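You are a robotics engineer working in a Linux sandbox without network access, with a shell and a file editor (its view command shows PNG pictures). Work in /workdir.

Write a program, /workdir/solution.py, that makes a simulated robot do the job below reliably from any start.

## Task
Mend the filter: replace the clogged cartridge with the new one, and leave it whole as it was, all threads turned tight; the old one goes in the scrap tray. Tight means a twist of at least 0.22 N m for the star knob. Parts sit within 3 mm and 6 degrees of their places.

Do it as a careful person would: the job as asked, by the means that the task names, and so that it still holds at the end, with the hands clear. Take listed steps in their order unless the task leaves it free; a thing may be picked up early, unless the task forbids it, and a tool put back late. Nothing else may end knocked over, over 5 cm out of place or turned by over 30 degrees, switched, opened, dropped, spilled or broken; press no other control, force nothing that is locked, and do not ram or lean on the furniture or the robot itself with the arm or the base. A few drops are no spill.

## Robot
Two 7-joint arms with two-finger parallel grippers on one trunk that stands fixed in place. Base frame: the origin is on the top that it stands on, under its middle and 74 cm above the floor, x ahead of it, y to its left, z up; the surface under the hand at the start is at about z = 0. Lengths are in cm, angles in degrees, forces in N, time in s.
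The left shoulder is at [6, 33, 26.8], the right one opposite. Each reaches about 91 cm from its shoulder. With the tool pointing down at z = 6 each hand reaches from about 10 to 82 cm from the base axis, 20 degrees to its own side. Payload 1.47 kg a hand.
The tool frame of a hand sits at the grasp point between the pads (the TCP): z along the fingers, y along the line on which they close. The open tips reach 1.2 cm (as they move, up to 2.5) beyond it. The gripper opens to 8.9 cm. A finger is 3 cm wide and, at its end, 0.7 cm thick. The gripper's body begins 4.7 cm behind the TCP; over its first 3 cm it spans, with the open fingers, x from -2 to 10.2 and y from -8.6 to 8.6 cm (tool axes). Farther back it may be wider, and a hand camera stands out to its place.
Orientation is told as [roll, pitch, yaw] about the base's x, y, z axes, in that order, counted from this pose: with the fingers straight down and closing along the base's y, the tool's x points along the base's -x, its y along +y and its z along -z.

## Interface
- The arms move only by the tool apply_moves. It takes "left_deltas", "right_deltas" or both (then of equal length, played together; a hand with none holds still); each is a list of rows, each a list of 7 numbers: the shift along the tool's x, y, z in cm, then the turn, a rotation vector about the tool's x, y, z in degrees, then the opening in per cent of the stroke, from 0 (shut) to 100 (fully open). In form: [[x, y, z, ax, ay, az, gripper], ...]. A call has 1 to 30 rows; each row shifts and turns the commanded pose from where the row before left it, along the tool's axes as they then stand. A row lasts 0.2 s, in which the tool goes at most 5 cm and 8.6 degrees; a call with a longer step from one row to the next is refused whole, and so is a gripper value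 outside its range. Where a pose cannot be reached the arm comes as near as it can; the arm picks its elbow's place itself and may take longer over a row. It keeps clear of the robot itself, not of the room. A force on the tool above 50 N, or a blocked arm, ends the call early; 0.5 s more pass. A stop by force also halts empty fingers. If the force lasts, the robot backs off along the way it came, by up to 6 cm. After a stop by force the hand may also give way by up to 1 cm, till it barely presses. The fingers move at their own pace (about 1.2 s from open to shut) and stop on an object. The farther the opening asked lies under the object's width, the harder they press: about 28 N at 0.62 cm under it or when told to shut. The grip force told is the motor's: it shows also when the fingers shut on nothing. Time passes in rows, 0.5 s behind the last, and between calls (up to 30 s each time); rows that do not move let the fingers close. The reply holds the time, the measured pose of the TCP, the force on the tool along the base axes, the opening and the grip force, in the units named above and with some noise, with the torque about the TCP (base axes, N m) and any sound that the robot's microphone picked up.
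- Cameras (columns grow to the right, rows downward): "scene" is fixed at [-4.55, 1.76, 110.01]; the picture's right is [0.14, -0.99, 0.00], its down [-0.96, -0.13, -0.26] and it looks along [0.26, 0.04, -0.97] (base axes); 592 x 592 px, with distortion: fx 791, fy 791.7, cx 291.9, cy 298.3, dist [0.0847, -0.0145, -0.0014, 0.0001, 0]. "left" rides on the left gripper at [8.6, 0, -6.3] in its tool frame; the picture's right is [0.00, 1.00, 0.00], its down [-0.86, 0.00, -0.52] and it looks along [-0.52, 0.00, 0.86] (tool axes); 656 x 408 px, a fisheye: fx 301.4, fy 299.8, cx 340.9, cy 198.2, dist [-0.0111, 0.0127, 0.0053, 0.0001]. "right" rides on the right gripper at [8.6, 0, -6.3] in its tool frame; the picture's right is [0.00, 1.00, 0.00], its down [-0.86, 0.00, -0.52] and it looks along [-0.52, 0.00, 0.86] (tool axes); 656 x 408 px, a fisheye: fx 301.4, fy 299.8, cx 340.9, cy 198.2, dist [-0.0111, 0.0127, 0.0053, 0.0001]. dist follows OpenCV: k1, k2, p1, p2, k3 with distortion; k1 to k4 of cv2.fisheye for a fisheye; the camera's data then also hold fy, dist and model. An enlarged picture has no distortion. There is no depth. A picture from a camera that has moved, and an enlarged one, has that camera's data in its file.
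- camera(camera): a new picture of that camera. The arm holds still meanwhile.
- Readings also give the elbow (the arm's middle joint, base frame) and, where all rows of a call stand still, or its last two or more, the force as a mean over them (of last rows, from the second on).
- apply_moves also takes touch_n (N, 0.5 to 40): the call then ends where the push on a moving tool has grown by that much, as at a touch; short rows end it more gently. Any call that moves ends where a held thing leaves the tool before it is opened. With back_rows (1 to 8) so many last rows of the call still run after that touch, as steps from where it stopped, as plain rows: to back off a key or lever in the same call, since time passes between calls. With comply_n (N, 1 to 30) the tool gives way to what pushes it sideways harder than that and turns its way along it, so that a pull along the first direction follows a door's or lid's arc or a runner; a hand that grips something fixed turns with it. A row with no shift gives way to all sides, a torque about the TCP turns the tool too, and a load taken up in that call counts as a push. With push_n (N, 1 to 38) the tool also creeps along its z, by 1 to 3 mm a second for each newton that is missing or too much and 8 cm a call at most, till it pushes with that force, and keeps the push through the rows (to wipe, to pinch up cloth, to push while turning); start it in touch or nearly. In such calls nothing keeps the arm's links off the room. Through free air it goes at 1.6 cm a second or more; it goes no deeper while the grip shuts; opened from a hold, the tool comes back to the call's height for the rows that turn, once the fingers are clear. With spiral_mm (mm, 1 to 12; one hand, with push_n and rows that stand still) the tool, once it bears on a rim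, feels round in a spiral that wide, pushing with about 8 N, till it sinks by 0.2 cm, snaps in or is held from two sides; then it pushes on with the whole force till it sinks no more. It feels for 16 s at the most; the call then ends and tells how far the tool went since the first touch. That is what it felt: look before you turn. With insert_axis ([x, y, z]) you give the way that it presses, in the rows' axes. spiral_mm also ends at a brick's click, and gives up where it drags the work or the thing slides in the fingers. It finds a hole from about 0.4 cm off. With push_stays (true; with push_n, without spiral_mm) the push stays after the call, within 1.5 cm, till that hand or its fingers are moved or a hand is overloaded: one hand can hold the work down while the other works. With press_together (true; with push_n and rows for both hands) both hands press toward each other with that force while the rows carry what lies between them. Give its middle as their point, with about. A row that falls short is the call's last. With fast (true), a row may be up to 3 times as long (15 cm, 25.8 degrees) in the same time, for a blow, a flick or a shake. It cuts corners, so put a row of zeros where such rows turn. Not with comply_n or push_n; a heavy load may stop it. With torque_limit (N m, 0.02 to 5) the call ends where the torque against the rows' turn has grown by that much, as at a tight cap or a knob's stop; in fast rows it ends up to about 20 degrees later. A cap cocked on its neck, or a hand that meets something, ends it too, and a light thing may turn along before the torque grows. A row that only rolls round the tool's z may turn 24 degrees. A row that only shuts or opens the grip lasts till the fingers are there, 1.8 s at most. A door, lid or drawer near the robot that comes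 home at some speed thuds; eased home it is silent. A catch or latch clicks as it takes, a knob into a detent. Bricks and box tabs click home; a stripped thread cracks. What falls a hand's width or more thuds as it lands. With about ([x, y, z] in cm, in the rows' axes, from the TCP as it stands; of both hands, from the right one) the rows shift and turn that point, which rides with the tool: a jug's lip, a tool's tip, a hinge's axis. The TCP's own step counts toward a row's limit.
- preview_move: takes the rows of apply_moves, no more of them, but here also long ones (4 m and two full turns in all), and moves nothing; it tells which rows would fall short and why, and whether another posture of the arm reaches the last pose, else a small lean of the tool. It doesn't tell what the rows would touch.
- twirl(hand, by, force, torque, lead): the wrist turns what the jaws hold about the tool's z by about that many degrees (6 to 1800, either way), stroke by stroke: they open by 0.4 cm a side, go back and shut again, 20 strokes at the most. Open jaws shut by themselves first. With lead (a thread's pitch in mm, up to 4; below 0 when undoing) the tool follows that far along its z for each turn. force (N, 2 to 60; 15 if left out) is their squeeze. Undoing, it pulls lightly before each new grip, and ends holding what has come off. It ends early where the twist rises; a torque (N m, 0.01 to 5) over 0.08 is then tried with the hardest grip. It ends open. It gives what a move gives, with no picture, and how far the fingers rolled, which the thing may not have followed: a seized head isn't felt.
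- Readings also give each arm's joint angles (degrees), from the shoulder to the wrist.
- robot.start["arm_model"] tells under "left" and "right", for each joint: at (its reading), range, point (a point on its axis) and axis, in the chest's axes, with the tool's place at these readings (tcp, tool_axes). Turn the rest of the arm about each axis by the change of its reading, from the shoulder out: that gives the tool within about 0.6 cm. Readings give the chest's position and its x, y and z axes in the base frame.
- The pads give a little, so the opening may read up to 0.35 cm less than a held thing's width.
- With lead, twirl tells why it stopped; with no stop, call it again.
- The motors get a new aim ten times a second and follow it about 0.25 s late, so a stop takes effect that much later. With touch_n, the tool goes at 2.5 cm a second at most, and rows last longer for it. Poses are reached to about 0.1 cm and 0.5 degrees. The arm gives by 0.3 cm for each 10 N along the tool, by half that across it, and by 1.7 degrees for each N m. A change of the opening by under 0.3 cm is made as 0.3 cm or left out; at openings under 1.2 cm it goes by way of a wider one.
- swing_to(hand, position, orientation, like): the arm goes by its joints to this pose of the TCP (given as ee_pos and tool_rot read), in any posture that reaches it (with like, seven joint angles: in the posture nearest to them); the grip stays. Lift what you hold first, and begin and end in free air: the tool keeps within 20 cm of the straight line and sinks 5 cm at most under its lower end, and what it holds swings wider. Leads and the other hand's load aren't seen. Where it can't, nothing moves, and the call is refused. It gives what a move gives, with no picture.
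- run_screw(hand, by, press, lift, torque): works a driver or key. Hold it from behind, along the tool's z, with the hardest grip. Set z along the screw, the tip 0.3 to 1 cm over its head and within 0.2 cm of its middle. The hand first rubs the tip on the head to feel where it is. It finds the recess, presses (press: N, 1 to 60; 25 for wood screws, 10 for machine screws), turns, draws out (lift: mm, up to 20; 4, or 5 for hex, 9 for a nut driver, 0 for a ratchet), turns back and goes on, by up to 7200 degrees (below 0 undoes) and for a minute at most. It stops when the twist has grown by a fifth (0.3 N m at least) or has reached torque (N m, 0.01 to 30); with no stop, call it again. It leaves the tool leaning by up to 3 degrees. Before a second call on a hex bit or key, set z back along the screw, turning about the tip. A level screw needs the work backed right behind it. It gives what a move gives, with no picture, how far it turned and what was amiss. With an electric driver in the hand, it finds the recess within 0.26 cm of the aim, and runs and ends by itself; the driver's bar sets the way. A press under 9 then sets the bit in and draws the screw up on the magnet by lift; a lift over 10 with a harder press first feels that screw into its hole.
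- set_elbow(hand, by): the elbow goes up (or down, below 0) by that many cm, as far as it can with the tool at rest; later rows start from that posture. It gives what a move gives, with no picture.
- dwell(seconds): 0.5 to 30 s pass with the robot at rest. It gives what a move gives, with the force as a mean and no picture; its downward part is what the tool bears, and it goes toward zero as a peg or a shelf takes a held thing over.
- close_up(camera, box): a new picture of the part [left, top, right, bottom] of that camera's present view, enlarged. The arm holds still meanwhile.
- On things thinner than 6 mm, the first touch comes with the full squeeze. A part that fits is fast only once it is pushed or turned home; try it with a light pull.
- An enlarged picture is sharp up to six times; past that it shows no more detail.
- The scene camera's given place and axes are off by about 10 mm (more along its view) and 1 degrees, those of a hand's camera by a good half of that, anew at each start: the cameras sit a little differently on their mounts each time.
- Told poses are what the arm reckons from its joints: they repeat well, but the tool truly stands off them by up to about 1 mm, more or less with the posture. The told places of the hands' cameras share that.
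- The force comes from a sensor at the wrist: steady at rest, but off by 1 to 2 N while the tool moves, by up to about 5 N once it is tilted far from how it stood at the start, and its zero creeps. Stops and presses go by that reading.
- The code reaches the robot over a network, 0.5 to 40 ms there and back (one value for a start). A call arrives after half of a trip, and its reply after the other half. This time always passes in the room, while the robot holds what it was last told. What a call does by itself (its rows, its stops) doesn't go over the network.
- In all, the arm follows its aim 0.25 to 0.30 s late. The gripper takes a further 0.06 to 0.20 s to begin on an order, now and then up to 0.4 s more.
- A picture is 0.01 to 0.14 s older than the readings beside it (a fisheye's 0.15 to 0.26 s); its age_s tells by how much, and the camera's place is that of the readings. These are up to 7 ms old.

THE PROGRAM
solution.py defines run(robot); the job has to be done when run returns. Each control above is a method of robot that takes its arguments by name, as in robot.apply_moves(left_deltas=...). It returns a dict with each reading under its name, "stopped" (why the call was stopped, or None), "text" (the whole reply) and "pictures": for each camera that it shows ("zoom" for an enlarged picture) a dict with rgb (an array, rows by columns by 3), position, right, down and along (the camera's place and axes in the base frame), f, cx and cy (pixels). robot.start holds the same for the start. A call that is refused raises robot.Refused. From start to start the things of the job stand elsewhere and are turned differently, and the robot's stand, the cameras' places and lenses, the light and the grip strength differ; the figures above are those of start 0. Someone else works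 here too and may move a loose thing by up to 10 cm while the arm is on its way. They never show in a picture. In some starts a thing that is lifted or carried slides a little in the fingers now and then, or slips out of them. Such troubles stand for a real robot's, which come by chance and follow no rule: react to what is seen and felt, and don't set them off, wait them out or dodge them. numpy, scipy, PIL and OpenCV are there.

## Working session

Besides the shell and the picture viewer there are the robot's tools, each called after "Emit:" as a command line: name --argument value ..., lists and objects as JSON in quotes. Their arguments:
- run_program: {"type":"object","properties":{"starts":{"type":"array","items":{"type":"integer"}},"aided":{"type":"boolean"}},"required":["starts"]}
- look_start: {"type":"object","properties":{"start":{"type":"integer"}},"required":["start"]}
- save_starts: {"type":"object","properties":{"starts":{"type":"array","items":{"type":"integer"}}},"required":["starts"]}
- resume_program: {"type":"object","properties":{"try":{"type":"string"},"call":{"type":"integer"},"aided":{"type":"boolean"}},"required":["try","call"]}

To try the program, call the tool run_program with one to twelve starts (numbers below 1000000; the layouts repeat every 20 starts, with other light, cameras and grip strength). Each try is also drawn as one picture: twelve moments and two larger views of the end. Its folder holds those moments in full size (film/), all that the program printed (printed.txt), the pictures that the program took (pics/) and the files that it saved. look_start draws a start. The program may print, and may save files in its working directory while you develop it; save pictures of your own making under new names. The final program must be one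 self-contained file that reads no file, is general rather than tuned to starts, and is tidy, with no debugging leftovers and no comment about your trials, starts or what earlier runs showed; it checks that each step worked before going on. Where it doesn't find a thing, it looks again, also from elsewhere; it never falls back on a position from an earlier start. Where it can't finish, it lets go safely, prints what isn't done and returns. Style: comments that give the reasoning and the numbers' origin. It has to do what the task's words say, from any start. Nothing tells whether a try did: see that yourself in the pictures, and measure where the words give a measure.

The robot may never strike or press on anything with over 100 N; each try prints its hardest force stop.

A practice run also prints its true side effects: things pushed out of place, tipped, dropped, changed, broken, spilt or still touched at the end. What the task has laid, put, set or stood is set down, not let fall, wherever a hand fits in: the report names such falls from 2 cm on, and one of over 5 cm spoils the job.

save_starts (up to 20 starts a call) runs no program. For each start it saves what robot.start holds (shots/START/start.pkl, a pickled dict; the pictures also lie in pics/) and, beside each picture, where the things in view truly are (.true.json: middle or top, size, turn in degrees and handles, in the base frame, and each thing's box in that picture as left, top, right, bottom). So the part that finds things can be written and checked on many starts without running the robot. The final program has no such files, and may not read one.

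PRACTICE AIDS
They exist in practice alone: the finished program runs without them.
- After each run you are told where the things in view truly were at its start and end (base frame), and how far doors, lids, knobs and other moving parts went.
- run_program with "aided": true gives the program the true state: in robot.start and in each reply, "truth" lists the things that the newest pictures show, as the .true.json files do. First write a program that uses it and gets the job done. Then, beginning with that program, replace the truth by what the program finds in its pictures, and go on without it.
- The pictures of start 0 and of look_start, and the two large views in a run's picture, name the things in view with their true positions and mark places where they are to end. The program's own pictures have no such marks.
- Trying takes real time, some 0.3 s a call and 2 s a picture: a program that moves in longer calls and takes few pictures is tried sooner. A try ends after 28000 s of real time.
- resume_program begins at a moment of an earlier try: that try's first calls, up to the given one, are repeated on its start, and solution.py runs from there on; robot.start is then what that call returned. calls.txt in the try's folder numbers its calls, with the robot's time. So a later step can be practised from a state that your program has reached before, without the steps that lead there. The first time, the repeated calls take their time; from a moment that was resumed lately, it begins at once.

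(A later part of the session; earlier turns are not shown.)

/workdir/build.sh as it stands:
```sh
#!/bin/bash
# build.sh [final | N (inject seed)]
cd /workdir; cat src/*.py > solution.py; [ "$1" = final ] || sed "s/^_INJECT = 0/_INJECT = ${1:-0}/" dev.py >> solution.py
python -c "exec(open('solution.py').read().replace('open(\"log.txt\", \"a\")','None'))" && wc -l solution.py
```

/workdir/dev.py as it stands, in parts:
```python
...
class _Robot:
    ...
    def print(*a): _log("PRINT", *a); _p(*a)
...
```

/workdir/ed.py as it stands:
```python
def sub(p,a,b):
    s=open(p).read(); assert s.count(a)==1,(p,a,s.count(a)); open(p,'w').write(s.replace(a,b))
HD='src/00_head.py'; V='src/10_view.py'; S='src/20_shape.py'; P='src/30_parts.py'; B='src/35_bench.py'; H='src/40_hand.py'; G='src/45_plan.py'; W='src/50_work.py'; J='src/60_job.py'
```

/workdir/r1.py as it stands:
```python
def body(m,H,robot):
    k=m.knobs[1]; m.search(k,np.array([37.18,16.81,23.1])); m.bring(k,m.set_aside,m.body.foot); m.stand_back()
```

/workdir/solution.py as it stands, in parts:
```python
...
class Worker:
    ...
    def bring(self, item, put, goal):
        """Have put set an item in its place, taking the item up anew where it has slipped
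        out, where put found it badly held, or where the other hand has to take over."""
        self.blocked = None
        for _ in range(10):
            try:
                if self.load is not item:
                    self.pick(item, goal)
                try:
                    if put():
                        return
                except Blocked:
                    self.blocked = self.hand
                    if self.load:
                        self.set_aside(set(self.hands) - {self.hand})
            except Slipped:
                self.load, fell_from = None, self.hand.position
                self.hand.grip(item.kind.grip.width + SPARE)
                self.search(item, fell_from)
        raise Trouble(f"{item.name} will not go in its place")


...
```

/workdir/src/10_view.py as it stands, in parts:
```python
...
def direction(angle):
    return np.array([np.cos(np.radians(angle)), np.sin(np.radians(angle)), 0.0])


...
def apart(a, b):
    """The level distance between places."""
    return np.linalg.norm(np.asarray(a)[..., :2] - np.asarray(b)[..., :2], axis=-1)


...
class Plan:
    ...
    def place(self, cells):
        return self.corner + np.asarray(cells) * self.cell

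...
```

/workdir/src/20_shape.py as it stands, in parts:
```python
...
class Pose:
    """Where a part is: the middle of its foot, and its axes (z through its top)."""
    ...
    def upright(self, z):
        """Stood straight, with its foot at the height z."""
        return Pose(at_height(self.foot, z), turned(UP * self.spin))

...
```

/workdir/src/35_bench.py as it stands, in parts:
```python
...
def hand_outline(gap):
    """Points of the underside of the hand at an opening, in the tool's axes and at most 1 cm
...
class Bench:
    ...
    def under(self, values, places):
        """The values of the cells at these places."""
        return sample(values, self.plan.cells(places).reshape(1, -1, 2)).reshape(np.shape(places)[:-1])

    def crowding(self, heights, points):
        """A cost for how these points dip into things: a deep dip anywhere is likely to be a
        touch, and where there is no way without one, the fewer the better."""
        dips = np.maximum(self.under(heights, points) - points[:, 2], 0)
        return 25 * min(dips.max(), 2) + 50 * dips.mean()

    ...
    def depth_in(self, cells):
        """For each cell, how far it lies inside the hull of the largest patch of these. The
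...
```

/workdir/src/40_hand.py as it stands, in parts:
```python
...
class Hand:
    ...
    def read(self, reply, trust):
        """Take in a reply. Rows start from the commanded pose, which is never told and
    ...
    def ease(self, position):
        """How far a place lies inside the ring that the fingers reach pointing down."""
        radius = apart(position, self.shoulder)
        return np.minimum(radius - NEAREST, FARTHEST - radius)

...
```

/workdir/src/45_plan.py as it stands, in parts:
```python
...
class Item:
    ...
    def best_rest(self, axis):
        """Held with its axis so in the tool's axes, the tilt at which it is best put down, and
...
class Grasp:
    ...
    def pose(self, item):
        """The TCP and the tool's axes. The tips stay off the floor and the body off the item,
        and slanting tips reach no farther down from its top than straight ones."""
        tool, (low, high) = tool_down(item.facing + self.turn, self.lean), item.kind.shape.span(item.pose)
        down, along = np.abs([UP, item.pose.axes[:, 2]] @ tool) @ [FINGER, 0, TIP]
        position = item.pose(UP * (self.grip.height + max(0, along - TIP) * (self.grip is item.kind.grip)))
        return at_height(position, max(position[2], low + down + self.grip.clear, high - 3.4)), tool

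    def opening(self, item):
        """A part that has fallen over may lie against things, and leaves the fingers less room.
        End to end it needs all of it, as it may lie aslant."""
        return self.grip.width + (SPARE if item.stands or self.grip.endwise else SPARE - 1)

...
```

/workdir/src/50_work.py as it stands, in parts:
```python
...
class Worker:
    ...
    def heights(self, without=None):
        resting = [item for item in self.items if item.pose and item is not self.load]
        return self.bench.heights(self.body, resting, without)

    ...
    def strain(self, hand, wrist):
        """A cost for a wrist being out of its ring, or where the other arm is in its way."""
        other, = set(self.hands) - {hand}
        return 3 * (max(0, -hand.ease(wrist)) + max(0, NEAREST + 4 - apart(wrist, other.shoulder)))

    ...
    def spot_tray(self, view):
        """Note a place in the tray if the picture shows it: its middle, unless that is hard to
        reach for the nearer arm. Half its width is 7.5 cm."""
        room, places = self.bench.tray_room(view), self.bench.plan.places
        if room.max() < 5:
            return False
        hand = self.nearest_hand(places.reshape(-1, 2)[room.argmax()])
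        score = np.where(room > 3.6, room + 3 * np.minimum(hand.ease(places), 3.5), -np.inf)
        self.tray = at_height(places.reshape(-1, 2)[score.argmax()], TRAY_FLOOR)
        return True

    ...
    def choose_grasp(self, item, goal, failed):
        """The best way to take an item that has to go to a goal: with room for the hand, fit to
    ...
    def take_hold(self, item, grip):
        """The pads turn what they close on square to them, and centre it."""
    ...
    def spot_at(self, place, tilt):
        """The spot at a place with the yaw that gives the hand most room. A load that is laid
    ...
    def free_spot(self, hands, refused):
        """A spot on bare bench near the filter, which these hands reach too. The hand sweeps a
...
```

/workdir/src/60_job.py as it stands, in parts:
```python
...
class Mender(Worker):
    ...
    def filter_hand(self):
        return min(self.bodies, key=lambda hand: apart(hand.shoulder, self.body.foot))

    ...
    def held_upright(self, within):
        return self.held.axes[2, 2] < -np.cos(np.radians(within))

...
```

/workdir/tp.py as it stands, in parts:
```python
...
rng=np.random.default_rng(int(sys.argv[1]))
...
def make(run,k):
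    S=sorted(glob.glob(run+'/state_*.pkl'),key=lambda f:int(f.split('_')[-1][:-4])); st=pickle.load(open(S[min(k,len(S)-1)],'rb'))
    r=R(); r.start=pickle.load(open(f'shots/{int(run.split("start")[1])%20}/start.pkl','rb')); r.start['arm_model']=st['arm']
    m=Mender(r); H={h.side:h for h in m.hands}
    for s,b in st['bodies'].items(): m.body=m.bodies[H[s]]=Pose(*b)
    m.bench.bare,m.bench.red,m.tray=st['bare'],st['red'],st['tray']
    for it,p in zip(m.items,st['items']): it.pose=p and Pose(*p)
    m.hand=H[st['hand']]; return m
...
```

```bash
cd /workdir && python -c "
import json,glob
for t in json.load(open(glob.glob('shots/0/pics/*scene.true.json')[0]))['things']: print({k:v for k,v in t.items() if k in('name','size','size_cm')})"
cat > tq.py <<'EOF'
src=open('tp.py').read().split('for n in range(int(sys.argv[2]))')[0]; exec(src)
import json
for n in range(int(sys.argv[2])):
    run=rng.choice(runs); m=make(run,3); N=int(run.split('start')[1])%20
    T=json.load(open(glob.glob(f'shots/{N}/pics/*scene.true.json')[0]))['things']
    d=rng.uniform(5,10)*direction(rng.uniform(0,360))
    if n%2:
        item=m.new; item.pose=Pose(item.pose.foot+d)
        if m.bench.under(m.bench.room(m.heights(without=item)>0),item.pose.foot)<4 or min(apart(item.pose.foot,h.shoulder) for h in m.hands)<11: continue
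        out=f'{run[5:]} new {item.pose.foot[:2].round()}:'
        for it in range(5):
            try: g=m.choose_grasp(item,m.body.foot,[])
            except Trouble: out+=' OUT'; break
            h=m.hand=g.hand; h.position,h.tool=g.pose(item)
            cr=m.bench.crowding(m.heights(without=item),h.position+hand_outline(g.opening(item))@h.tool.T)
            m.take_hold(item,g.grip)
            out+=f' [{h.side[0]} t{g.turn} l{g.lean} cr{cr:.0f} strain{m.strain(h,h.position-20*h.tool[:,2]):.0f}]'
            if h in m.bodies and m.held_upright(6): out+=' OK'; break
            refused=[]; spot=next((s for s in (m.free_spot([m.filter_hand()],refused) for _ in range(8)) if s),None)
            item.pose=Pose(spot.place); m.load=None; out+=f'->{spot.place[:2]}'
        else: out+=' LOOP'
    else:
        m.bench.red=np.roll(m.bench.red,(round(d[1]),round(d[0])),(0,1))
        room=m.bench.depth_in(m.bench.red); m.bench.tray_room=lambda v:room
        if not m.spot_tray(None): continue
        c=m.bench.plan.places.reshape(-1,2)[room.argmax()]
        if min(apart(c,h.shoulder) for h in m.hands)<14.5 or apart(c,m.body.foot)<14: continue
        item=m.old; item.pose=m.body.upright(3); m.blocked=None
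        out=f'{run[5:]} tray {c} {m.tray[:2]} r{min(apart(m.tray,h.shoulder) for h in m.hands):.1f}:'
        g=m.choose_grasp(item,m.tray,[]); h=m.hand=g.hand; h.position,h.tool=g.pose(item); m.take_hold(item,g.grip)
        spot=m.spot_at(m.tray,item.best_rest(m.held.axes[:,2])[0])
        out+=f' {h.side[0]} l{g.lean} strain{m.strain(h,m.tray):.0f} '+('OK' if spot else 'NOSPOT')
    print(out,flush=True)
EOF
(OMP_NUM_THREADS=1 timeout 100 python tq.py 3 400 > tp1.txt 2>&1 &) ; OMP_NUM_THREADS=1 timeout 100 python tq.py 4 400 > tp2.txt 2>&1; sleep 3; cat tp1.txt tp2.txt | wc -l;  cat tp1.txt tp2.txt | grep -v " OK" | cut -c1-260 | head -30; echo;  cat tp1.txt tp2.txt | grep -E "strain[1-9]|cr[1-9][0-9]" | head -30
```

```text
{'name': 'cartridge', 'size': [5.0, 5.0, 6.4]}
{'name': 'filter cover', 'size': [14.8, 7.4, 10.5]}
{'name': 'star knob', 'size': [3.4, 3.4, 3.0]}
{'name': 'star knob', 'size': [3.4, 3.4, 3.0]}
{'name': 'clogged cartridge', 'size': [5.0, 5.0, 6.4]}
{'name': 'scrap tray', 'size': [15.8, 13.8]}
{'name': 'leaflet', 'size': [42.0, 19.3, 26.5]}
{'name': 'scrap tray', 'size': [17.0, 15.0, 3.0]}
667
051_start161 tray [ 75. -11.] [ 70. -13.] r67.1: r l0 strain0 NOSPOT
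051_start161 tray [ 79. -16.] [ 74. -18.] r69.6: r l0 strain5 NOSPOT
051_start161 tray [75. -7.] [70. -9.] r68.4: r l0 strain1 NOSPOT
051_start161 tray [ 80. -12.] [ 75. -14.] r71.6: r l0 strain11 NOSPOT
051_start161 tray [ 81. -11.] [ 76. -13.] r72.8: r l0 strain14 NOSPOT
051_start161 tray [ 77. -19.] [ 72. -20.] r67.3: r l0 strain0 NOSPOT
051_start161 tray [ 78. -10.] [ 73. -12.] r70.2: r l0 strain7 NOSPOT
051_start161 tray [ 78. -16.] [ 73. -18.] r68.7: r l0 strain2 NOSPOT
051_start161 tray [ 75. -10.] [ 70. -12.] r67.4: r l0 strain0 NOSPOT
051_start161 tray [79. -8.] [ 74. -10.] r71.8: r l0 strain11 NOSPOT

051_start164 tray [ 13. -13.] [ 13. -12.] r22.2: l l0 strain1 OK
051_start161 tray [ 79. -16.] [ 74. -18.] r69.6: r l0 strain5 NOSPOT
051_start166 tray [  9. -12.] [  9. -11.] r22.2: l l0 strain1 OK
051_start166 tray [ 11. -15.] [ 13. -12.] r22.1: l l0 strain1 OK
051_start161 tray [75. -7.] [70. -9.] r68.4: r l0 strain1 NOSPOT
051_start161 tray [ 80. -12.] [ 75. -14.] r71.6: r l0 strain11 NOSPOT
051_start161 tray [ 81. -11.] [ 76. -13.] r72.8: r l0 strain14 NOSPOT
050_start154 new [19. 21.]: [l t140 l0 cr0 strain1] OK
051_start161 tray [ 78. -10.] [ 73. -12.] r70.2: r l0 strain7 NOSPOT
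051_start161 tray [ 78. -16.] [ 73. -18.] r68.7: r l0 strain2 NOSPOT
051_start166 tray [ 13. -13.] [ 13. -12.] r22.1: l l0 strain1 OK
051_start161 tray [79. -8.] [ 74. -10.] r71.8: r l0 strain11 NOSPOT
```

```bash
cd /workdir && python - <<'EOF'
from ed import *
sub(W, "room + 3 * np.minimum(hand.ease(places), 3.5)", "room + 3 * np.minimum(hand.ease(places), 2.5)")
EOF
./build.sh
```

```text
1954 solution.py
```

Emit:
run_program --starts '[162,173,174,175,176,177,178,179,180,181,182,183]' --aided true

```text
start 162: the program ran to its end; ended at 1499 s after 490 calls; force stops 0; side effects: none; picture: runs/052_start162/film.png
truly, at the start (base frame, cm): cartridge middle [23.3, 11.6, 3.2], turned -44.0 degrees; filter cover middle [29.0, -3.0, 7.7], turned -90.0 degrees; star knob middle [29.0, 3.2, 12.0], turned -90.0 degrees; star knob middle [29.0, -9.2, 12.0], turned -90.0 degrees; clogged cartridge middle [29.0, -3.0, 6.2], turned -90.0 degrees; scrap tray top [33.7, -29.1, 0.4], turned -92.0 degrees; scrap tray middle [33.7, -29.1, 1.5], turned -92.0 degrees; leaflet middle [59.2, -13.3, 13.3], turned -98.0 degrees
truly, at the end (base frame, cm): cartridge middle [29.0, -3.0, 6.2], turned -14.0 degrees; filter cover middle [29.0, -3.0, 7.7], turned -90.0 degrees; star knob middle [29.0, 3.2, 12.0], turned 158.0 degrees; star knob middle [29.0, -9.2, 12.0], turned -112.0 degrees; clogged cartridge middle [33.0, -30.2, 3.6], turned -145.0 degrees; scrap tray top [33.7, -29.1, 0.4], turned -92.0 degrees

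start 173: the program ran to its end; ended at 1493 s after 475 calls; force stops 0; side effects: none; picture: runs/052_start173/film.png
truly, at the start (base frame, cm): cartridge middle [33.2, 26.9, 3.2], turned 146.0 degrees; filter cover middle [29.0, 12.0, 7.7], turned -90.0 degrees; star knob middle [29.0, 18.2, 12.0], turned -90.0 degrees; star knob middle [29.0, 5.8, 12.0], turned -90.0 degrees; clogged cartridge middle [29.0, 12.0, 6.2], turned -90.0 degrees; scrap tray top [19.7, -14.3, 0.4], turned -96.0 degrees; leaflet middle [53.5, 4.2, 13.3], turned -94.0 degrees; scrap tray middle [19.7, -14.3, 1.5], turned -96.0 degrees
truly, at the end (base frame, cm): cartridge middle [29.0, 12.0, 6.2], turned 56.0 degrees; filter cover middle [29.0, 12.0, 7.7], turned -90.0 degrees; star knob middle [29.0, 18.2, 12.0], turned 67.0 degrees; star knob middle [29.0, 5.8, 12.0], turned 56.0 degrees; clogged cartridge middle [20.0, -15.1, 3.6], turned -97.0 degrees; scrap tray top [19.7, -14.3, 0.4], turned -96.0 degrees; white strainer block middle [25.5, -80.5, 0.7], turned -90.0 degrees

start 174: the program ran to its end; ended at 2139 s after 834 calls; force stops 0; side effects: none; picture: runs/052_start174/film.png
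truly, at the start (base frame, cm): cartridge middle [22.5, 25.5, 3.2], turned 36.0 degrees; filter cover middle [29.0, 2.0, 7.7], turned -90.0 degrees; star knob middle [29.0, 8.2, 12.0], turned -90.0 degrees; star knob middle [29.0, -4.2, 12.0], turned -90.0 degrees; clogged cartridge middle [29.0, 2.0, 6.2], turned -90.0 degrees; scrap tray top [26.6, -24.1, 0.4], turned -85.0 degrees; leaflet middle [50.3, -1.3, 13.3], turned -86.0 degrees; scrap tray middle [26.6, -24.1, 1.5], turned -85.0 degrees
truly, at the end (base frame, cm): cartridge middle [29.0, 2.0, 6.2], turned 38.0 degrees; filter cover middle [29.0, 2.0, 7.7], turned -90.0 degrees; star knob middle [29.0, 8.2, 12.0], turned 32.0 degrees; star knob middle [29.0, -4.2, 12.0], turned -99.0 degrees; clogged cartridge middle [27.1, -23.9, 3.6], turned -127.0 degrees; scrap tray top [26.6, -24.1, 0.4], turned -85.0 degrees

start 175: the program ran to its end; ended at 1405 s after 462 calls; force stops 0; side effects: none; picture: runs/052_start175/film.png
truly, at the start (base frame, cm): cartridge middle [17.6, 15.5, 3.2], turned 103.0 degrees; filter cover middle [29.0, 7.0, 7.7], turned -90.0 degrees; star knob middle [29.0, 13.2, 12.0], turned -90.0 degrees; star knob middle [29.0, 0.8, 12.0], turned -90.0 degrees; clogged cartridge middle [29.0, 7.0, 6.2], turned -90.0 degrees; scrap tray top [25.0, -12.7, 0.4], turned -91.0 degrees; leaflet middle [57.5, -2.6, 13.3], turned -98.0 degrees; scrap tray middle [25.0, -12.7, 1.5], turned -91.0 degrees
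truly, at the end (base frame, cm): cartridge middle [29.0, 7.0, 6.2], turned 73.0 degrees; filter cover middle [29.0, 6.9, 7.7], turned -90.0 degrees; star knob middle [29.0, 13.2, 12.0], turned 62.0 degrees; star knob middle [29.0, 0.8, 12.0], turned 61.0 degrees; clogged cartridge middle [24.1, -14.1, 3.6], turned -117.0 degrees; scrap tray top [25.0, -12.7, 0.4], turned -91.0 degrees; white strainer block middle [25.5, -85.5, 0.7], turned -90.0 degrees

start 176: the program ran to its end; ended at 1506 s after 512 calls; force stops 0; side effects: none; picture: runs/052_start176/film.png
truly, at the start (base frame, cm): cartridge middle [33.1, 22.2, 3.2], turned 134.0 degrees; filter cover middle [29.0, 2.0, 7.7], turned -90.0 degrees; star knob middle [29.0, 8.2, 12.0], turned -90.0 degrees; star knob middle [29.0, -4.2, 12.0], turned -90.0 degrees; clogged cartridge middle [29.0, 2.0, 6.2], turned -90.0 degrees; scrap tray top [26.7, -27.1, 0.4], turned -50.0 degrees; leaflet middle [60.9, 11.3, 13.3], turned -90.0 degrees; scrap tray middle [26.7, -27.1, 1.5], turned -50.0 degrees
truly, at the end (base frame, cm): cartridge middle [29.0, 2.0, 6.2], turned 64.0 degrees; filter cover middle [29.0, 2.0, 7.7], turned -90.0 degrees; star knob middle [29.0, 8.2, 12.0], turned 125.0 degrees; star knob middle [29.0, -4.2, 12.0], turned 77.0 degrees; clogged cartridge middle [27.3, -28.0, 3.6], turned -133.0 degrees; scrap tray top [26.7, -27.1, 0.4], turned -50.0 degrees

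start 177: the program ran to its end; ended at 1599 s after 536 calls; force stops 0; side effects: none; picture: runs/052_start177/film.png
truly, at the start (base frame, cm): cartridge middle [30.0, 29.1, 3.2], turned 19.0 degrees; filter cover middle [24.0, -3.0, 7.7], turned -90.0 degrees; star knob middle [24.0, 3.2, 12.0], turned -90.0 degrees; star knob middle [24.0, -9.2, 12.0], turned -90.0 degrees; clogged cartridge middle [24.0, -3.0, 6.2], turned -90.0 degrees; scrap tray top [29.5, -31.1, 0.4], turned -111.0 degrees; leaflet middle [46.4, 3.8, 13.3], turned -85.0 degrees; scrap tray middle [29.5, -31.1, 1.5], turned -111.0 degrees
truly, at the end (base frame, cm): cartridge middle [24.0, -3.0, 6.2], turned -72.0 degrees; filter cover middle [24.0, -3.0, 7.7], turned -90.0 degrees; star knob middle [24.0, 3.2, 12.0], turned -176.0 degrees; star knob middle [24.0, -9.2, 12.0], turned -128.0 degrees; clogged cartridge middle [29.1, -32.1, 3.6], turned -144.0 degrees; scrap tray top [29.5, -31.1, 0.4], turned -111.0 degrees

start 178: the program ran to its end; ended at 1552 s after 538 calls; force stops 0; side effects: none; picture: runs/052_start178/film.png
truly, at the start (base frame, cm): cartridge middle [16.7, 23.1, 3.2], turned -67.0 degrees; filter cover middle [24.0, -8.0, 7.7], turned -90.0 degrees; star knob middle [24.0, -1.8, 12.0], turned -90.0 degrees; star knob middle [24.0, -14.2, 12.0], turned -90.0 degrees; clogged cartridge middle [24.0, -8.0, 6.2], turned -90.0 degrees; scrap tray top [24.7, -32.1, 0.4], turned -97.0 degrees; scrap tray middle [24.7, -32.1, 1.5], turned -97.0 degrees; leaflet middle [58.8, 3.4, 13.3], turned -88.0 degrees
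truly, at the end (base frame, cm): cartridge middle [24.0, -8.0, 6.2], turned -113.0 degrees; filter cover middle [24.1, -8.0, 7.7], turned -90.0 degrees; star knob middle [24.0, -1.8, 12.0], turned -129.0 degrees; star knob middle [24.0, -14.2, 12.0], turned -115.0 degrees; clogged cartridge middle [27.2, -32.0, 3.6], turned -141.0 degrees; scrap tray top [24.7, -32.1, 0.4], turned -97.0 degrees

start 179: the program ran to its end; ended at 1540 s after 526 calls; force stops 0; side effects: none; picture: runs/052_start179/film.png
truly, at the start (base frame, cm): cartridge middle [22.4, 25.1, 3.2], turned -44.0 degrees; filter cover middle [29.0, 2.0, 7.7], turned -90.0 degrees; star knob middle [29.0, 8.2, 12.0], turned -90.0 degrees; star knob middle [29.0, -4.2, 12.0], turned -90.0 degrees; clogged cartridge middle [29.0, 2.0, 6.2], turned -90.0 degrees; scrap tray top [29.0, -21.8, 0.4], turned -83.0 degrees; leaflet middle [55.8, 3.4, 13.3], turned -97.0 degrees; scrap tray middle [29.0, -21.8, 1.5], turned -83.0 degrees
truly, at the end (base frame, cm): cartridge middle [29.0, 2.0, 6.2], turned -111.0 degrees; filter cover middle [29.0, 2.0, 7.7], turned -90.0 degrees; star knob middle [29.0, 8.2, 12.0], turned 62.0 degrees; star knob middle [29.0, -4.2, 12.0], turned 72.0 degrees; clogged cartridge middle [29.2, -21.0, 3.6], turned -125.0 degrees; scrap tray top [29.0, -21.8, 0.4], turned -83.0 degrees

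start 180: the program ran to its end; ended at 1471 s after 476 calls; force stops 0; side effects: none; picture: runs/052_start180/film.png
truly, at the start (base frame, cm): cartridge middle [34.2, 32.8, 3.2], turned 28.0 degrees; filter cover middle [29.0, 12.0, 7.7], turned -90.0 degrees; star knob middle [29.0, 18.2, 12.0], turned -90.0 degrees; star knob middle [29.0, 5.8, 12.0], turned -90.0 degrees; clogged cartridge middle [29.0, 12.0, 6.2], turned -90.0 degrees; scrap tray top [21.6, -13.9, 0.4], turned -72.0 degrees; leaflet middle [54.5, 0.7, 13.3], turned -73.0 degrees; scrap tray middle [21.6, -13.9, 1.5], turned -72.0 degrees
truly, at the end (base frame, cm): cartridge middle [29.0, 12.0, 6.2], turned -61.0 degrees; filter cover middle [29.0, 12.0, 7.7], turned -90.0 degrees; star knob middle [29.0, 18.2, 12.0], turned 68.0 degrees; star knob middle [29.0, 5.8, 12.0], turned 46.0 degrees; clogged cartridge middle [21.1, -13.1, 3.6], turned -122.0 degrees; scrap tray top [21.6, -13.9, 0.4], turned -72.0 degrees; white strainer block middle [25.5, -80.5, 0.7], turned -90.0 degrees

start 181: the program ran to its end; ended at 1530 s after 520 calls; force stops 0; side effects: none; picture: runs/052_start181/film.png
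truly, at the start (base frame, cm): cartridge middle [23.1, -16.8, 3.2], turned 68.0 degrees; filter cover middle [53.0, -6.0, 7.7], turned 0.0 degrees; star knob middle [46.8, -6.0, 12.0], turned 0.0 degrees; star knob middle [59.2, -6.0, 12.0], turned 0.0 degrees; clogged cartridge middle [53.0, -6.0, 6.2], turned 0.0 degrees; scrap tray top [73.2, -16.0, 0.4], turned -26.0 degrees; leaflet middle [59.2, 23.1, 13.3], turned 18.0 degrees
truly, at the end (base frame, cm): cartridge middle [53.0, -6.0, 6.2], turned 7.0 degrees; filter cover middle [53.0, -6.0, 7.7], turned 0.0 degrees; star knob middle [46.8, -6.0, 12.0], turned 127.0 degrees; star knob middle [59.2, -6.0, 12.0], turned 160.0 degrees; clogged cartridge middle [69.0, -16.0, 3.6], turned -5.0 degrees; scrap tray top [73.2, -16.0, 0.4], turned -26.0 degrees

start 182: the program ran to its end; ended at 1520 s after 484 calls; force stops 0; side effects: none; picture: runs/052_start182/film.png
truly, at the start (base frame, cm): cartridge middle [23.3, 11.6, 3.2], turned -44.0 degrees; filter cover middle [29.0, -3.0, 7.7], turned -90.0 degrees; star knob middle [29.0, 3.2, 12.0], turned -90.0 degrees; star knob middle [29.0, -9.2, 12.0], turned -90.0 degrees; clogged cartridge middle [29.0, -3.0, 6.2], turned -90.0 degrees; scrap tray top [33.7, -29.1, 0.4], turned -92.0 degrees; leaflet middle [59.2, -13.3, 13.3], turned -98.0 degrees; scrap tray middle [33.7, -29.1, 1.5], turned -92.0 degrees
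truly, at the end (base frame, cm): cartridge middle [29.0, -3.0, 6.2], turned -13.0 degrees; filter cover middle [29.0, -3.0, 7.7], turned -90.0 degrees; star knob middle [29.0, 3.2, 12.0], turned -105.0 degrees; star knob middle [29.0, -9.2, 12.0], turned 157.0 degrees; clogged cartridge middle [33.2, -29.9, 3.6], turned -146.0 degrees; scrap tray top [33.7, -29.1, 0.4], turned -92.0 degrees

start 183: the program ran to its end; ended at 2213 s after 860 calls; force stops 0; side effects: none; picture: runs/052_start183/film.png
truly, at the start (base frame, cm): cartridge middle [36.2, 16.7, 3.2], turned 149.0 degrees; filter cover middle [24.0, 7.0, 7.7], turned -90.0 degrees; star knob middle [24.0, 13.2, 12.0], turned -90.0 degrees; star knob middle [24.0, 0.8, 12.0], turned -90.0 degrees; clogged cartridge middle [24.0, 7.0, 6.2], turned -90.0 degrees; scrap tray top [19.9, -18.3, 0.4], turned -101.0 degrees; leaflet middle [56.8, 10.9, 13.3], turned -84.0 degrees; scrap tray middle [19.9, -18.3, 1.5], turned -101.0 degrees
truly, at the end (base frame, cm): cartridge middle [24.0, 7.0, 6.2], turned 80.0 degrees; filter cover middle [24.0, 6.9, 7.7], turned 90.0 degrees; star knob middle [24.0, 13.2, 12.0], turned 62.0 degrees; star knob middle [24.0, 0.8, 12.0], turned 146.0 degrees; clogged cartridge middle [20.0, -16.7, 3.6], turned -107.0 degrees; scrap tray top [19.9, -18.3, 0.4], turned -101.0 degrees; white strainer block middle [20.5, -85.5, 0.7], turned -90.0 degrees
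```

```bash
cd /workdir; ./ev 052 150 22 | grep -v "!! fd\|SOUND"
```

```text
== 052_start162 1498.5 #490 p84  END cpu 32.486146188
== 052_start173 1493.3 #475 p85  END cpu 32.902961759
== 052_start174 2138.9 #834 p141 END cpu 153.560852272
 896.8 #331 p63  fit_load -> False 
 924.5 #349 p65  STOP apply_moves stopped in row 8 (left hand): the held thing left the tool; the commanded pose is now the measured one
 927.1 #351 p65  search(new, [28.96, 19.06, 23.09])
 961.0 #376 p69  STOP apply_moves stopped in row 1 (left hand): the held thing left the tool; the commanded pose is now the measured one
 963.5 #378 p69  search(new, [34.34, 19.66, 23.07])
1046.6 #431 p78  fit_load -> False 
1158.1 #492 p86  fit_load -> False 
1264.6 #555 p95  STOP apply_moves stopped in row 5 (left hand): the held thing left the tool; the commanded pose is now the measured one
1267.0 #557 p95  search(cover, [36.05, 44.09, 21.36])
1378.0 #587 p102  check_load() -> False held P[-2.47, 0.0, 0.52] tilt 91.8 spin -0 lean 88.2 gap 6.84
1410.7 #608 p107  check_load() -> False held P[-2.3, -0.09, 0.38] tilt 92.1 spin 0 lean 87.9 gap 6.84
1416.9 #613 p108  fit_load -> False 
1491.3 #657 p115  fit_load -> False 
1587.4 #706 p123  search(second, [45.02, 32.96, 2.0])
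== 052_start175 1404.7 #462 p86  END cpu 31.520431405
== 052_start176 1506.5 #512 p84  END cpu 32.528149243
== 052_start177 1599.3 #536 p90  END cpu 39.51236287
 707.0 #188 p37  STOP apply_moves stopped in row 29 (right hand): the held thing left the tool; the commanded pose is now the measured one
 709.4 #190 p37  search(second, [24.1, 13.99, 9.07])
== 052_start178 1551.5 #538 p93  END cpu 34.283715104
 882.5 #334 p63  fit_load -> False 
== 052_start179 1539.5 #526 p92  END cpu 35.351378766
 880.7 #336 p63  fit_load -> False 
== 052_start180 1471.1 #476 p86  END cpu 31.610902724
== 052_start181 1530.1 #520 p92  END cpu 34.604558272
 839.1 #306 p61  close_on(new, G(right h5.5 turn 220 lean 0)) -> False 
 871.8 #318 p62  search(new, [23.19, -16.62, 3.2])
== 052_start182 1519.7 #484 p85  END cpu 32.23005154
== 052_start183 2213.1 #860 p144 END cpu 175.789636048
 732.2 #225 p44  STOP apply_moves stopped in row 18 (left hand): the held thing left the tool; the commanded pose is now the measured one
 734.5 #227 p44  search(cover, [31.0, 42.01, 14.16])
1059.1 #421 p77  STOP apply_moves stopped in row 5 (left hand): the held thing left the tool; the commanded pose is now the measured one
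1061.6 #423 p77  search(second, [32.01, 28.05, 13.95])
1108.1 #449 p80  close_on(second, G(left h0.6 turn 200 lean -40)) -> False 
1127.7 #457 p81  search(second, [35.74, 34.16, 0.93])
1221.1 #505 p90  fit_load -> False 
1294.9 #551 p97  fit_load -> False 
1368.6 #594 p104  fit_load -> False 
1407.0 #616 p106  STOP apply_moves stopped in row 11 (left hand): the held thing left the tool; the commanded pose is now the measured one
1409.5 #618 p106  search(second, [26.25, 16.47, 22.97])
1563.3 #671 p119  STOP apply_moves stopped in row 10 (left hand): the held thing left the tool; the commanded pose is now the measured one
1565.9 #673 p119  search(second, [31.8, 29.04, 29.51])
1657.3 #725 p128  fit_load -> False 
```

```bash
cd /workdir && awk '$1>1055 && $1<1700' runs/052_start183/log.txt | grep -E "choose_grasp|free_spot|check_load|fit_lying|fit_standing|fit_load|lower ->|STOP|close_on" | cut -c1-170 | head -90
```

```text
1057.5 #420 p77    close_on(second, G(left h2.8 turn 160 lean 0)) -> True 
1057.5 #420 p77   fit_load(1, 11.20, 14.00)
1059.1 #421 p77    STOP apply_moves stopped in row 5 (left hand): the held thing left the tool; the commanded pose is now the measured one
1059.1 #421 p77   !! fit_load Slipped 
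1067.7 #429 p79     fit_lying() -> (P[35.83, 34.11, 3.06] tilt 179.5 spin -3, 0.84) TRUE star k off [-0.08, 0.02, 0.06] tilt 180
1067.7 #429 p79    choose_grasp(second, [24.02, 6.73, 0.0], ()) -> G(left h0.6 turn 200 lean -40) 
1087.3 #436 p80    fit_lying() -> (P[35.81, 34.17, 2.93] tilt 177.8 spin 177, 0.80) TRUE star k off [-0.14, 0.06, -0.07] tilt 180
1108.1 #449 p80    close_on(second, G(left h0.6 turn 200 lean -40)) -> False 
1108.1 #449 p80    choose_grasp(second, [24.02, 6.73, 0.0], (G(left h0.6 turn 200 lean -40))) -> G(left h0.6 turn 60 lean -40) 
1127.7 #457 p81    fit_lying() -> (P[37.24, 34.79, 3.37] tilt 163.9 spin 179, 0.00) TRUE star k off [-5.98, -5.42, 0.43] tilt 180
1139.3 #463 p83      fit_lying() -> (P[42.78, 40.17, 2.85] tilt 178.3 spin -3, 0.88) TRUE star k off [-0.04, 0.01, -0.15] tilt 180
1139.3 #463 p83    choose_grasp(second, [24.02, 6.73, 0.0], ()) -> G(left h0.6 turn 280 lean -40) 
1160.5 #470 p84    fit_lying() -> (P[42.76, 40.18, 2.94] tilt 178.6 spin 177, 0.79) TRUE star k off [-0.03, -0.05, -0.06] tilt 180
1176.6 #478 p84    close_on(second, G(left h0.6 turn 280 lean -40)) -> True 
1176.6 #478 p84   fit_load(1, 11.20, 14.00)
1177.6 #480 p85     check_load() -> True held P[0.77, -0.02, 1.09] tilt 44.8 spin -0 lean 135.2 gap 1.84
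1177.6 #480 p85     free_spot((left), ([42.77, 40.13, 0.94])) -> S([33.0, 26.0, 0.0] yaw 105 tilt 90) 
1195.2 #489 p87     check_load() -> True held P[0.71, 0.03, 1.02] tilt 41.3 spin -0 lean 138.7 gap 1.84
1208.6 #494 p88      check_load() -> True held P[0.73, 0.05, 0.97] tilt 41.3 spin -1 lean 138.7 gap 1.84
1213.5 #498 p89       check_load() -> True held P[0.71, 0.06, 0.98] tilt 41.7 spin -0 lean 138.3 gap 1.84
1213.5 #498 p89      lower -> 0.75 
1221.1 #505 p90      fit_lying() -> (P[32.93, 27.07, 1.76] tilt 89.5 spin -73, 0.83) TRUE star k off [-0.02, 0.04, 0.08] tilt 90
1221.1 #505 p90   fit_load -> False 
1221.1 #505 p90    choose_grasp(second, [24.02, 6.73, 0.0], ()) -> G(left h2.8 turn 180 lean -40) 
1239.3 #514 p91    fit_lying() -> (P[32.99, 27.05, 1.74] tilt 90.8 spin -73, 0.88) TRUE star k off [0.02, 0.01, 0.02] tilt 90
1260.1 #527 p91    close_on(second, G(left h2.8 turn 180 lean -40)) -> True 
1260.1 #527 p91   fit_load(1, 11.20, 14.00)
1261.2 #529 p92     check_load() -> True held P[-1.16, 0.09, 3.19] tilt 114.8 spin -1 lean 65.2 gap 3.31
1261.2 #529 p92     free_spot((left), ([33.57, 25.13, 1.72])) -> S([32.0, 33.0, 0.0] yaw -160 tilt 65) 
1274.4 #537 p94     check_load() -> True held P[-1.17, 0.02, 3.14] tilt 114.7 spin -1 lean 65.3 gap 3.31
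1284.4 #542 p95      check_load() -> True held P[-1.18, 0.0, 3.16] tilt 114.6 spin -1 lean 65.4 gap 3.31
1289.8 #546 p96       check_load() -> True held P[-1.19, -0.01, 3.15] tilt 114.7 spin -1 lean 65.3 gap 3.31
1289.8 #546 p96      lower -> 0.05 
1294.9 #551 p97      fit_lying() -> (P[30.78, 32.48, 0.86] tilt 66.4 spin 21, 0.88) TRUE star k off [-0.03, -0.04, -0.04] tilt 66
1294.9 #551 p97   fit_load -> False 
1294.9 #551 p97    choose_grasp(second, [24.02, 6.73, 0.0], ()) -> G(left h2.8 turn 180 lean -28) 
1310.5 #559 p98    fit_lying() -> (P[30.87, 32.51, 0.87] tilt 65.1 spin 21, 0.91) TRUE star k off [0.04, -0.0, -0.0] tilt 66
1328.5 #569 p98    close_on(second, G(left h2.8 turn 180 lean -28)) -> True 
1328.5 #569 p98   fit_load(1, 11.20, 14.00)
1329.6 #571 p99     check_load() -> True held P[-1.52, -0.05, 3.34] tilt 140.6 spin 0 lean 39.4 gap 3.29
1329.6 #571 p99     free_spot((left), ()) -> S([33.0, 26.0, 0.0] yaw 125 tilt 0) 
1341.3 #578 p101    check_load() -> True held P[-1.55, 0.03, 3.35] tilt 142.1 spin 0 lean 37.9 gap 3.29
1354.7 #583 p102     check_load() -> True held P[-1.54, 0.05, 3.4] tilt 142.1 spin -0 lean 37.9 gap 3.29
1360.6 #587 p103      check_load() -> True held P[-1.6, 0.06, 3.41] tilt 142.0 spin -0 lean 38.0 gap 3.29
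1360.6 #587 p103     lower -> -0.07 
1368.6 #594 p104     fit_standing(rise=0.00) -> (P[33.07, 26.04, 0.0] tilt 0.0 spin 50, 0.91) 
1368.6 #594 p104  fit_load -> False 
1368.6 #594 p104   choose_grasp(second, [24.02, 6.73, 0.0], ()) -> G(left h2.8 turn 160 lean 0) 
1387.8 #603 p105   fit_standing(rise=0.00) -> (P[33.08, 26.0, 0.0] tilt 0.0 spin 50, 0.92) 
1396.6 #610 p106    fit_standing(rise=0.00) -> (P[33.09, 26.04, 0.0] tilt 0.0 spin 50, 0.88) 
1402.0 #614 p106   close_on(second, G(left h2.8 turn 160 lean 0)) -> True 
1402.0 #614 p106  fit_load(1, 11.20, 14.00)
1407.0 #616 p106   STOP apply_moves stopped in row 11 (left hand): the held thing left the tool; the commanded pose is now the measured one
1407.0 #616 p106  !! fit_load Slipped 
1415.6 #624 p108    fit_lying() -> (P[14.54, 46.83, 3.38] tilt 45.7 spin -63, 0.34) TRUE filter off [-8.96, 38.98, -3.27] tilt 0
1422.1 #626 p109    fit_lying() -> (P[23.49, 15.48, -0.13] tilt 16.0 spin 50, 0.00) TRUE cartri off [-0.11, 8.36, -4.89] tilt 0
1437.5 #628 p110    fit_lying() -> (P[4.58, 3.47, 3.61] tilt 37.7 spin 11, 0.24) TRUE filter off [-18.51, -3.26, -2.91] tilt 0
1451.4 #634 p112    fit_lying() -> (P[23.83, 15.01, -0.57] tilt 6.8 spin -1, 0.00) TRUE cartri off [-0.03, 8.12, -5.28] tilt 0
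1459.1 #636 p113    fit_lying() -> (P[25.47, 6.9, 0.64] tilt 21.7 spin 59, 0.41) TRUE cartri off [1.76, 0.37, -4.16] tilt 0
1475.4 #638 p114    fit_lying() -> (P[36.21, -15.5, 1.99] tilt 46.1 spin 100, 0.34) TRUE star k off [-0.97, -6.43, 1.53] tilt 0
1495.6 #645 p116    fit_lying() -> (P[50.17, 42.25, 0.25] tilt 46.3 spin -140, 0.34) TRUE leafle off [-7.47, 30.66, -12.02] tilt 0
1501.7 #647 p117    fit_lying() -> (P[9.56, 52.02, 2.71] tilt 177.8 spin -23, 0.84) TRUE star k off [-0.15, 0.27, -0.29] tilt 180
1501.7 #647 p117   choose_grasp(second, [24.02, 6.73, 0.0], ()) -> G(left h0.6 turn 280 lean -40) 
1531.5 #656 p118   fit_lying() -> (P[9.62, 51.8, 2.98] tilt 178.3 spin -23, 0.77) TRUE star k off [-0.07, -0.05, -0.02] tilt 180
1549.7 #666 p118   close_on(second, G(left h0.6 turn 280 lean -40)) -> True 
1549.7 #666 p118  fit_load(1, 11.20, 14.00)
1550.8 #668 p119    check_load() -> True held P[0.77, -0.02, 1.06] tilt 46.6 spin -1 lean 133.4 gap 1.89
1550.8 #668 p119    free_spot((left), ([9.64, 51.74, 0.98])) -> S([33.0, 26.0, 0.0] yaw 105 tilt 90) 
1563.3 #671 p119    STOP apply_moves stopped in row 10 (left hand): the held thing left the tool; the commanded pose is now the measured one
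1563.3 #671 p119  !! fit_load Slipped 
1573.2 #679 p121    fit_lying() -> (P[34.97, 57.71, 0.47] tilt 65.5 spin 72, 0.76) TRUE star k off [-0.11, 0.21, -0.41] tilt 65
1573.2 #679 p121   choose_grasp(second, [24.02, 6.73, 0.0], ()) -> G(left h2.8 turn 180 lean -15) 
1593.2 #686 p122   fit_lying() -> (P[35.05, 57.49, 0.92] tilt 65.7 spin 72, 0.87) TRUE star k off [-0.02, -0.01, 0.04] tilt 65
1611.2 #696 p122   close_on(second, G(left h2.8 turn 180 lean -15)) -> True 
1611.2 #696 p122  fit_load(1, 11.20, 14.00)
1612.2 #698 p123    check_load() -> True held P[-2.0, -0.06, 2.78] tilt 130.3 spin -0 lean 49.7 gap 3.29
1612.2 #698 p123    free_spot((left), ()) -> S([33.0, 26.0, 0.0] yaw 125 tilt 0) 
1626.6 #706 p125    check_load() -> True held P[-2.23, 0.03, 2.64] tilt 126.5 spin -0 lean 53.5 gap 3.29
1640.8 #711 p126     check_load() -> True held P[-2.11, 0.03, 2.68] tilt 128.2 spin -0 lean 51.8 gap 3.29
1649.3 #718 p127      check_load() -> True held P[-2.16, -0.0, 2.74] tilt 128.9 spin -0 lean 51.1 gap 3.29
1649.3 #718 p127     lower -> -0.06 
1657.3 #725 p128     fit_standing(rise=0.00) -> (P[32.84, 26.23, 0.0] tilt 0.0 spin -130, 0.91) 
1657.3 #725 p128  fit_load -> False 
1657.3 #725 p128   choose_grasp(second, [24.02, 6.73, 0.0], ()) -> G(left h2.8 turn 160 lean 0) 
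1671.7 #733 p129   fit_standing(rise=0.00) -> (P[32.81, 26.22, 0.0] tilt 0.0 spin -130, 0.92) 
1680.8 #740 p130    fit_standing(rise=0.00) -> (P[32.8, 26.24, 0.0] tilt 0.0 spin -130, 0.88) 
1689.1 #747 p130   close_on(second, G(left h2.8 turn 160 lean 0)) -> True 
1689.1 #747 p130  fit_load(1, 11.20, 14.00)
1696.1 #751 p131   check_load() -> True held P[-0.0, 0.07, 2.79] tilt 179.5 spin 111 lean -0.5 gap 3.31
```

```bash
cd /workdir && python - <<'EOF'
from ed import *
sub(W, '''        out, where put found it badly held, or where the other hand has to take over."""
        self.blocked = None
        for _ in range(10):
''','''        out, where put found it badly held, or where the other hand has to take over. One fall
        can cost four new grips, as a part on its head is turned over in stages."""
        self.blocked = None
        for _ in range(24):
''')
EOF
./build.sh final; cp solution.py final_a.py; grep -nE "open\(|pickle|truth|print\(|TODO|start [0-9]|runs?/" solution.py; grep -nE "#" solution.py | grep -iE "tr(y|ial|ies)|run|start|earlier|was seen|observed" ; tail -15 solution.py
```

```text
1853 solution.py
1852:        print(f"Stopped: {trouble}. Not done: " + "; ".join(name for name, _ in steps) + ".")
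36:THREAD_START = 11.2                 # where a knob's foot comes to rest before it is turned
470:    propped: tuple      # more tilts to try, for where it leans on something
1069:        self.body = None    # the filter's bolted body; its x runs through the studs
        with suppress(Trouble, Slipped, self.robot.Refused):
            if self.hand:
                self.park(self.hand)


def run(robot):
    mender = Mender(robot)
    steps = mender.steps()
    try:
        while steps:
            steps[0][1]()
            steps.pop(0)
    except (Trouble, robot.Refused) as trouble:
        print(f"Stopped: {trouble}. Not done: " + "; ".join(name for name, _ in steps) + ".")
    mender.stand_back()
```

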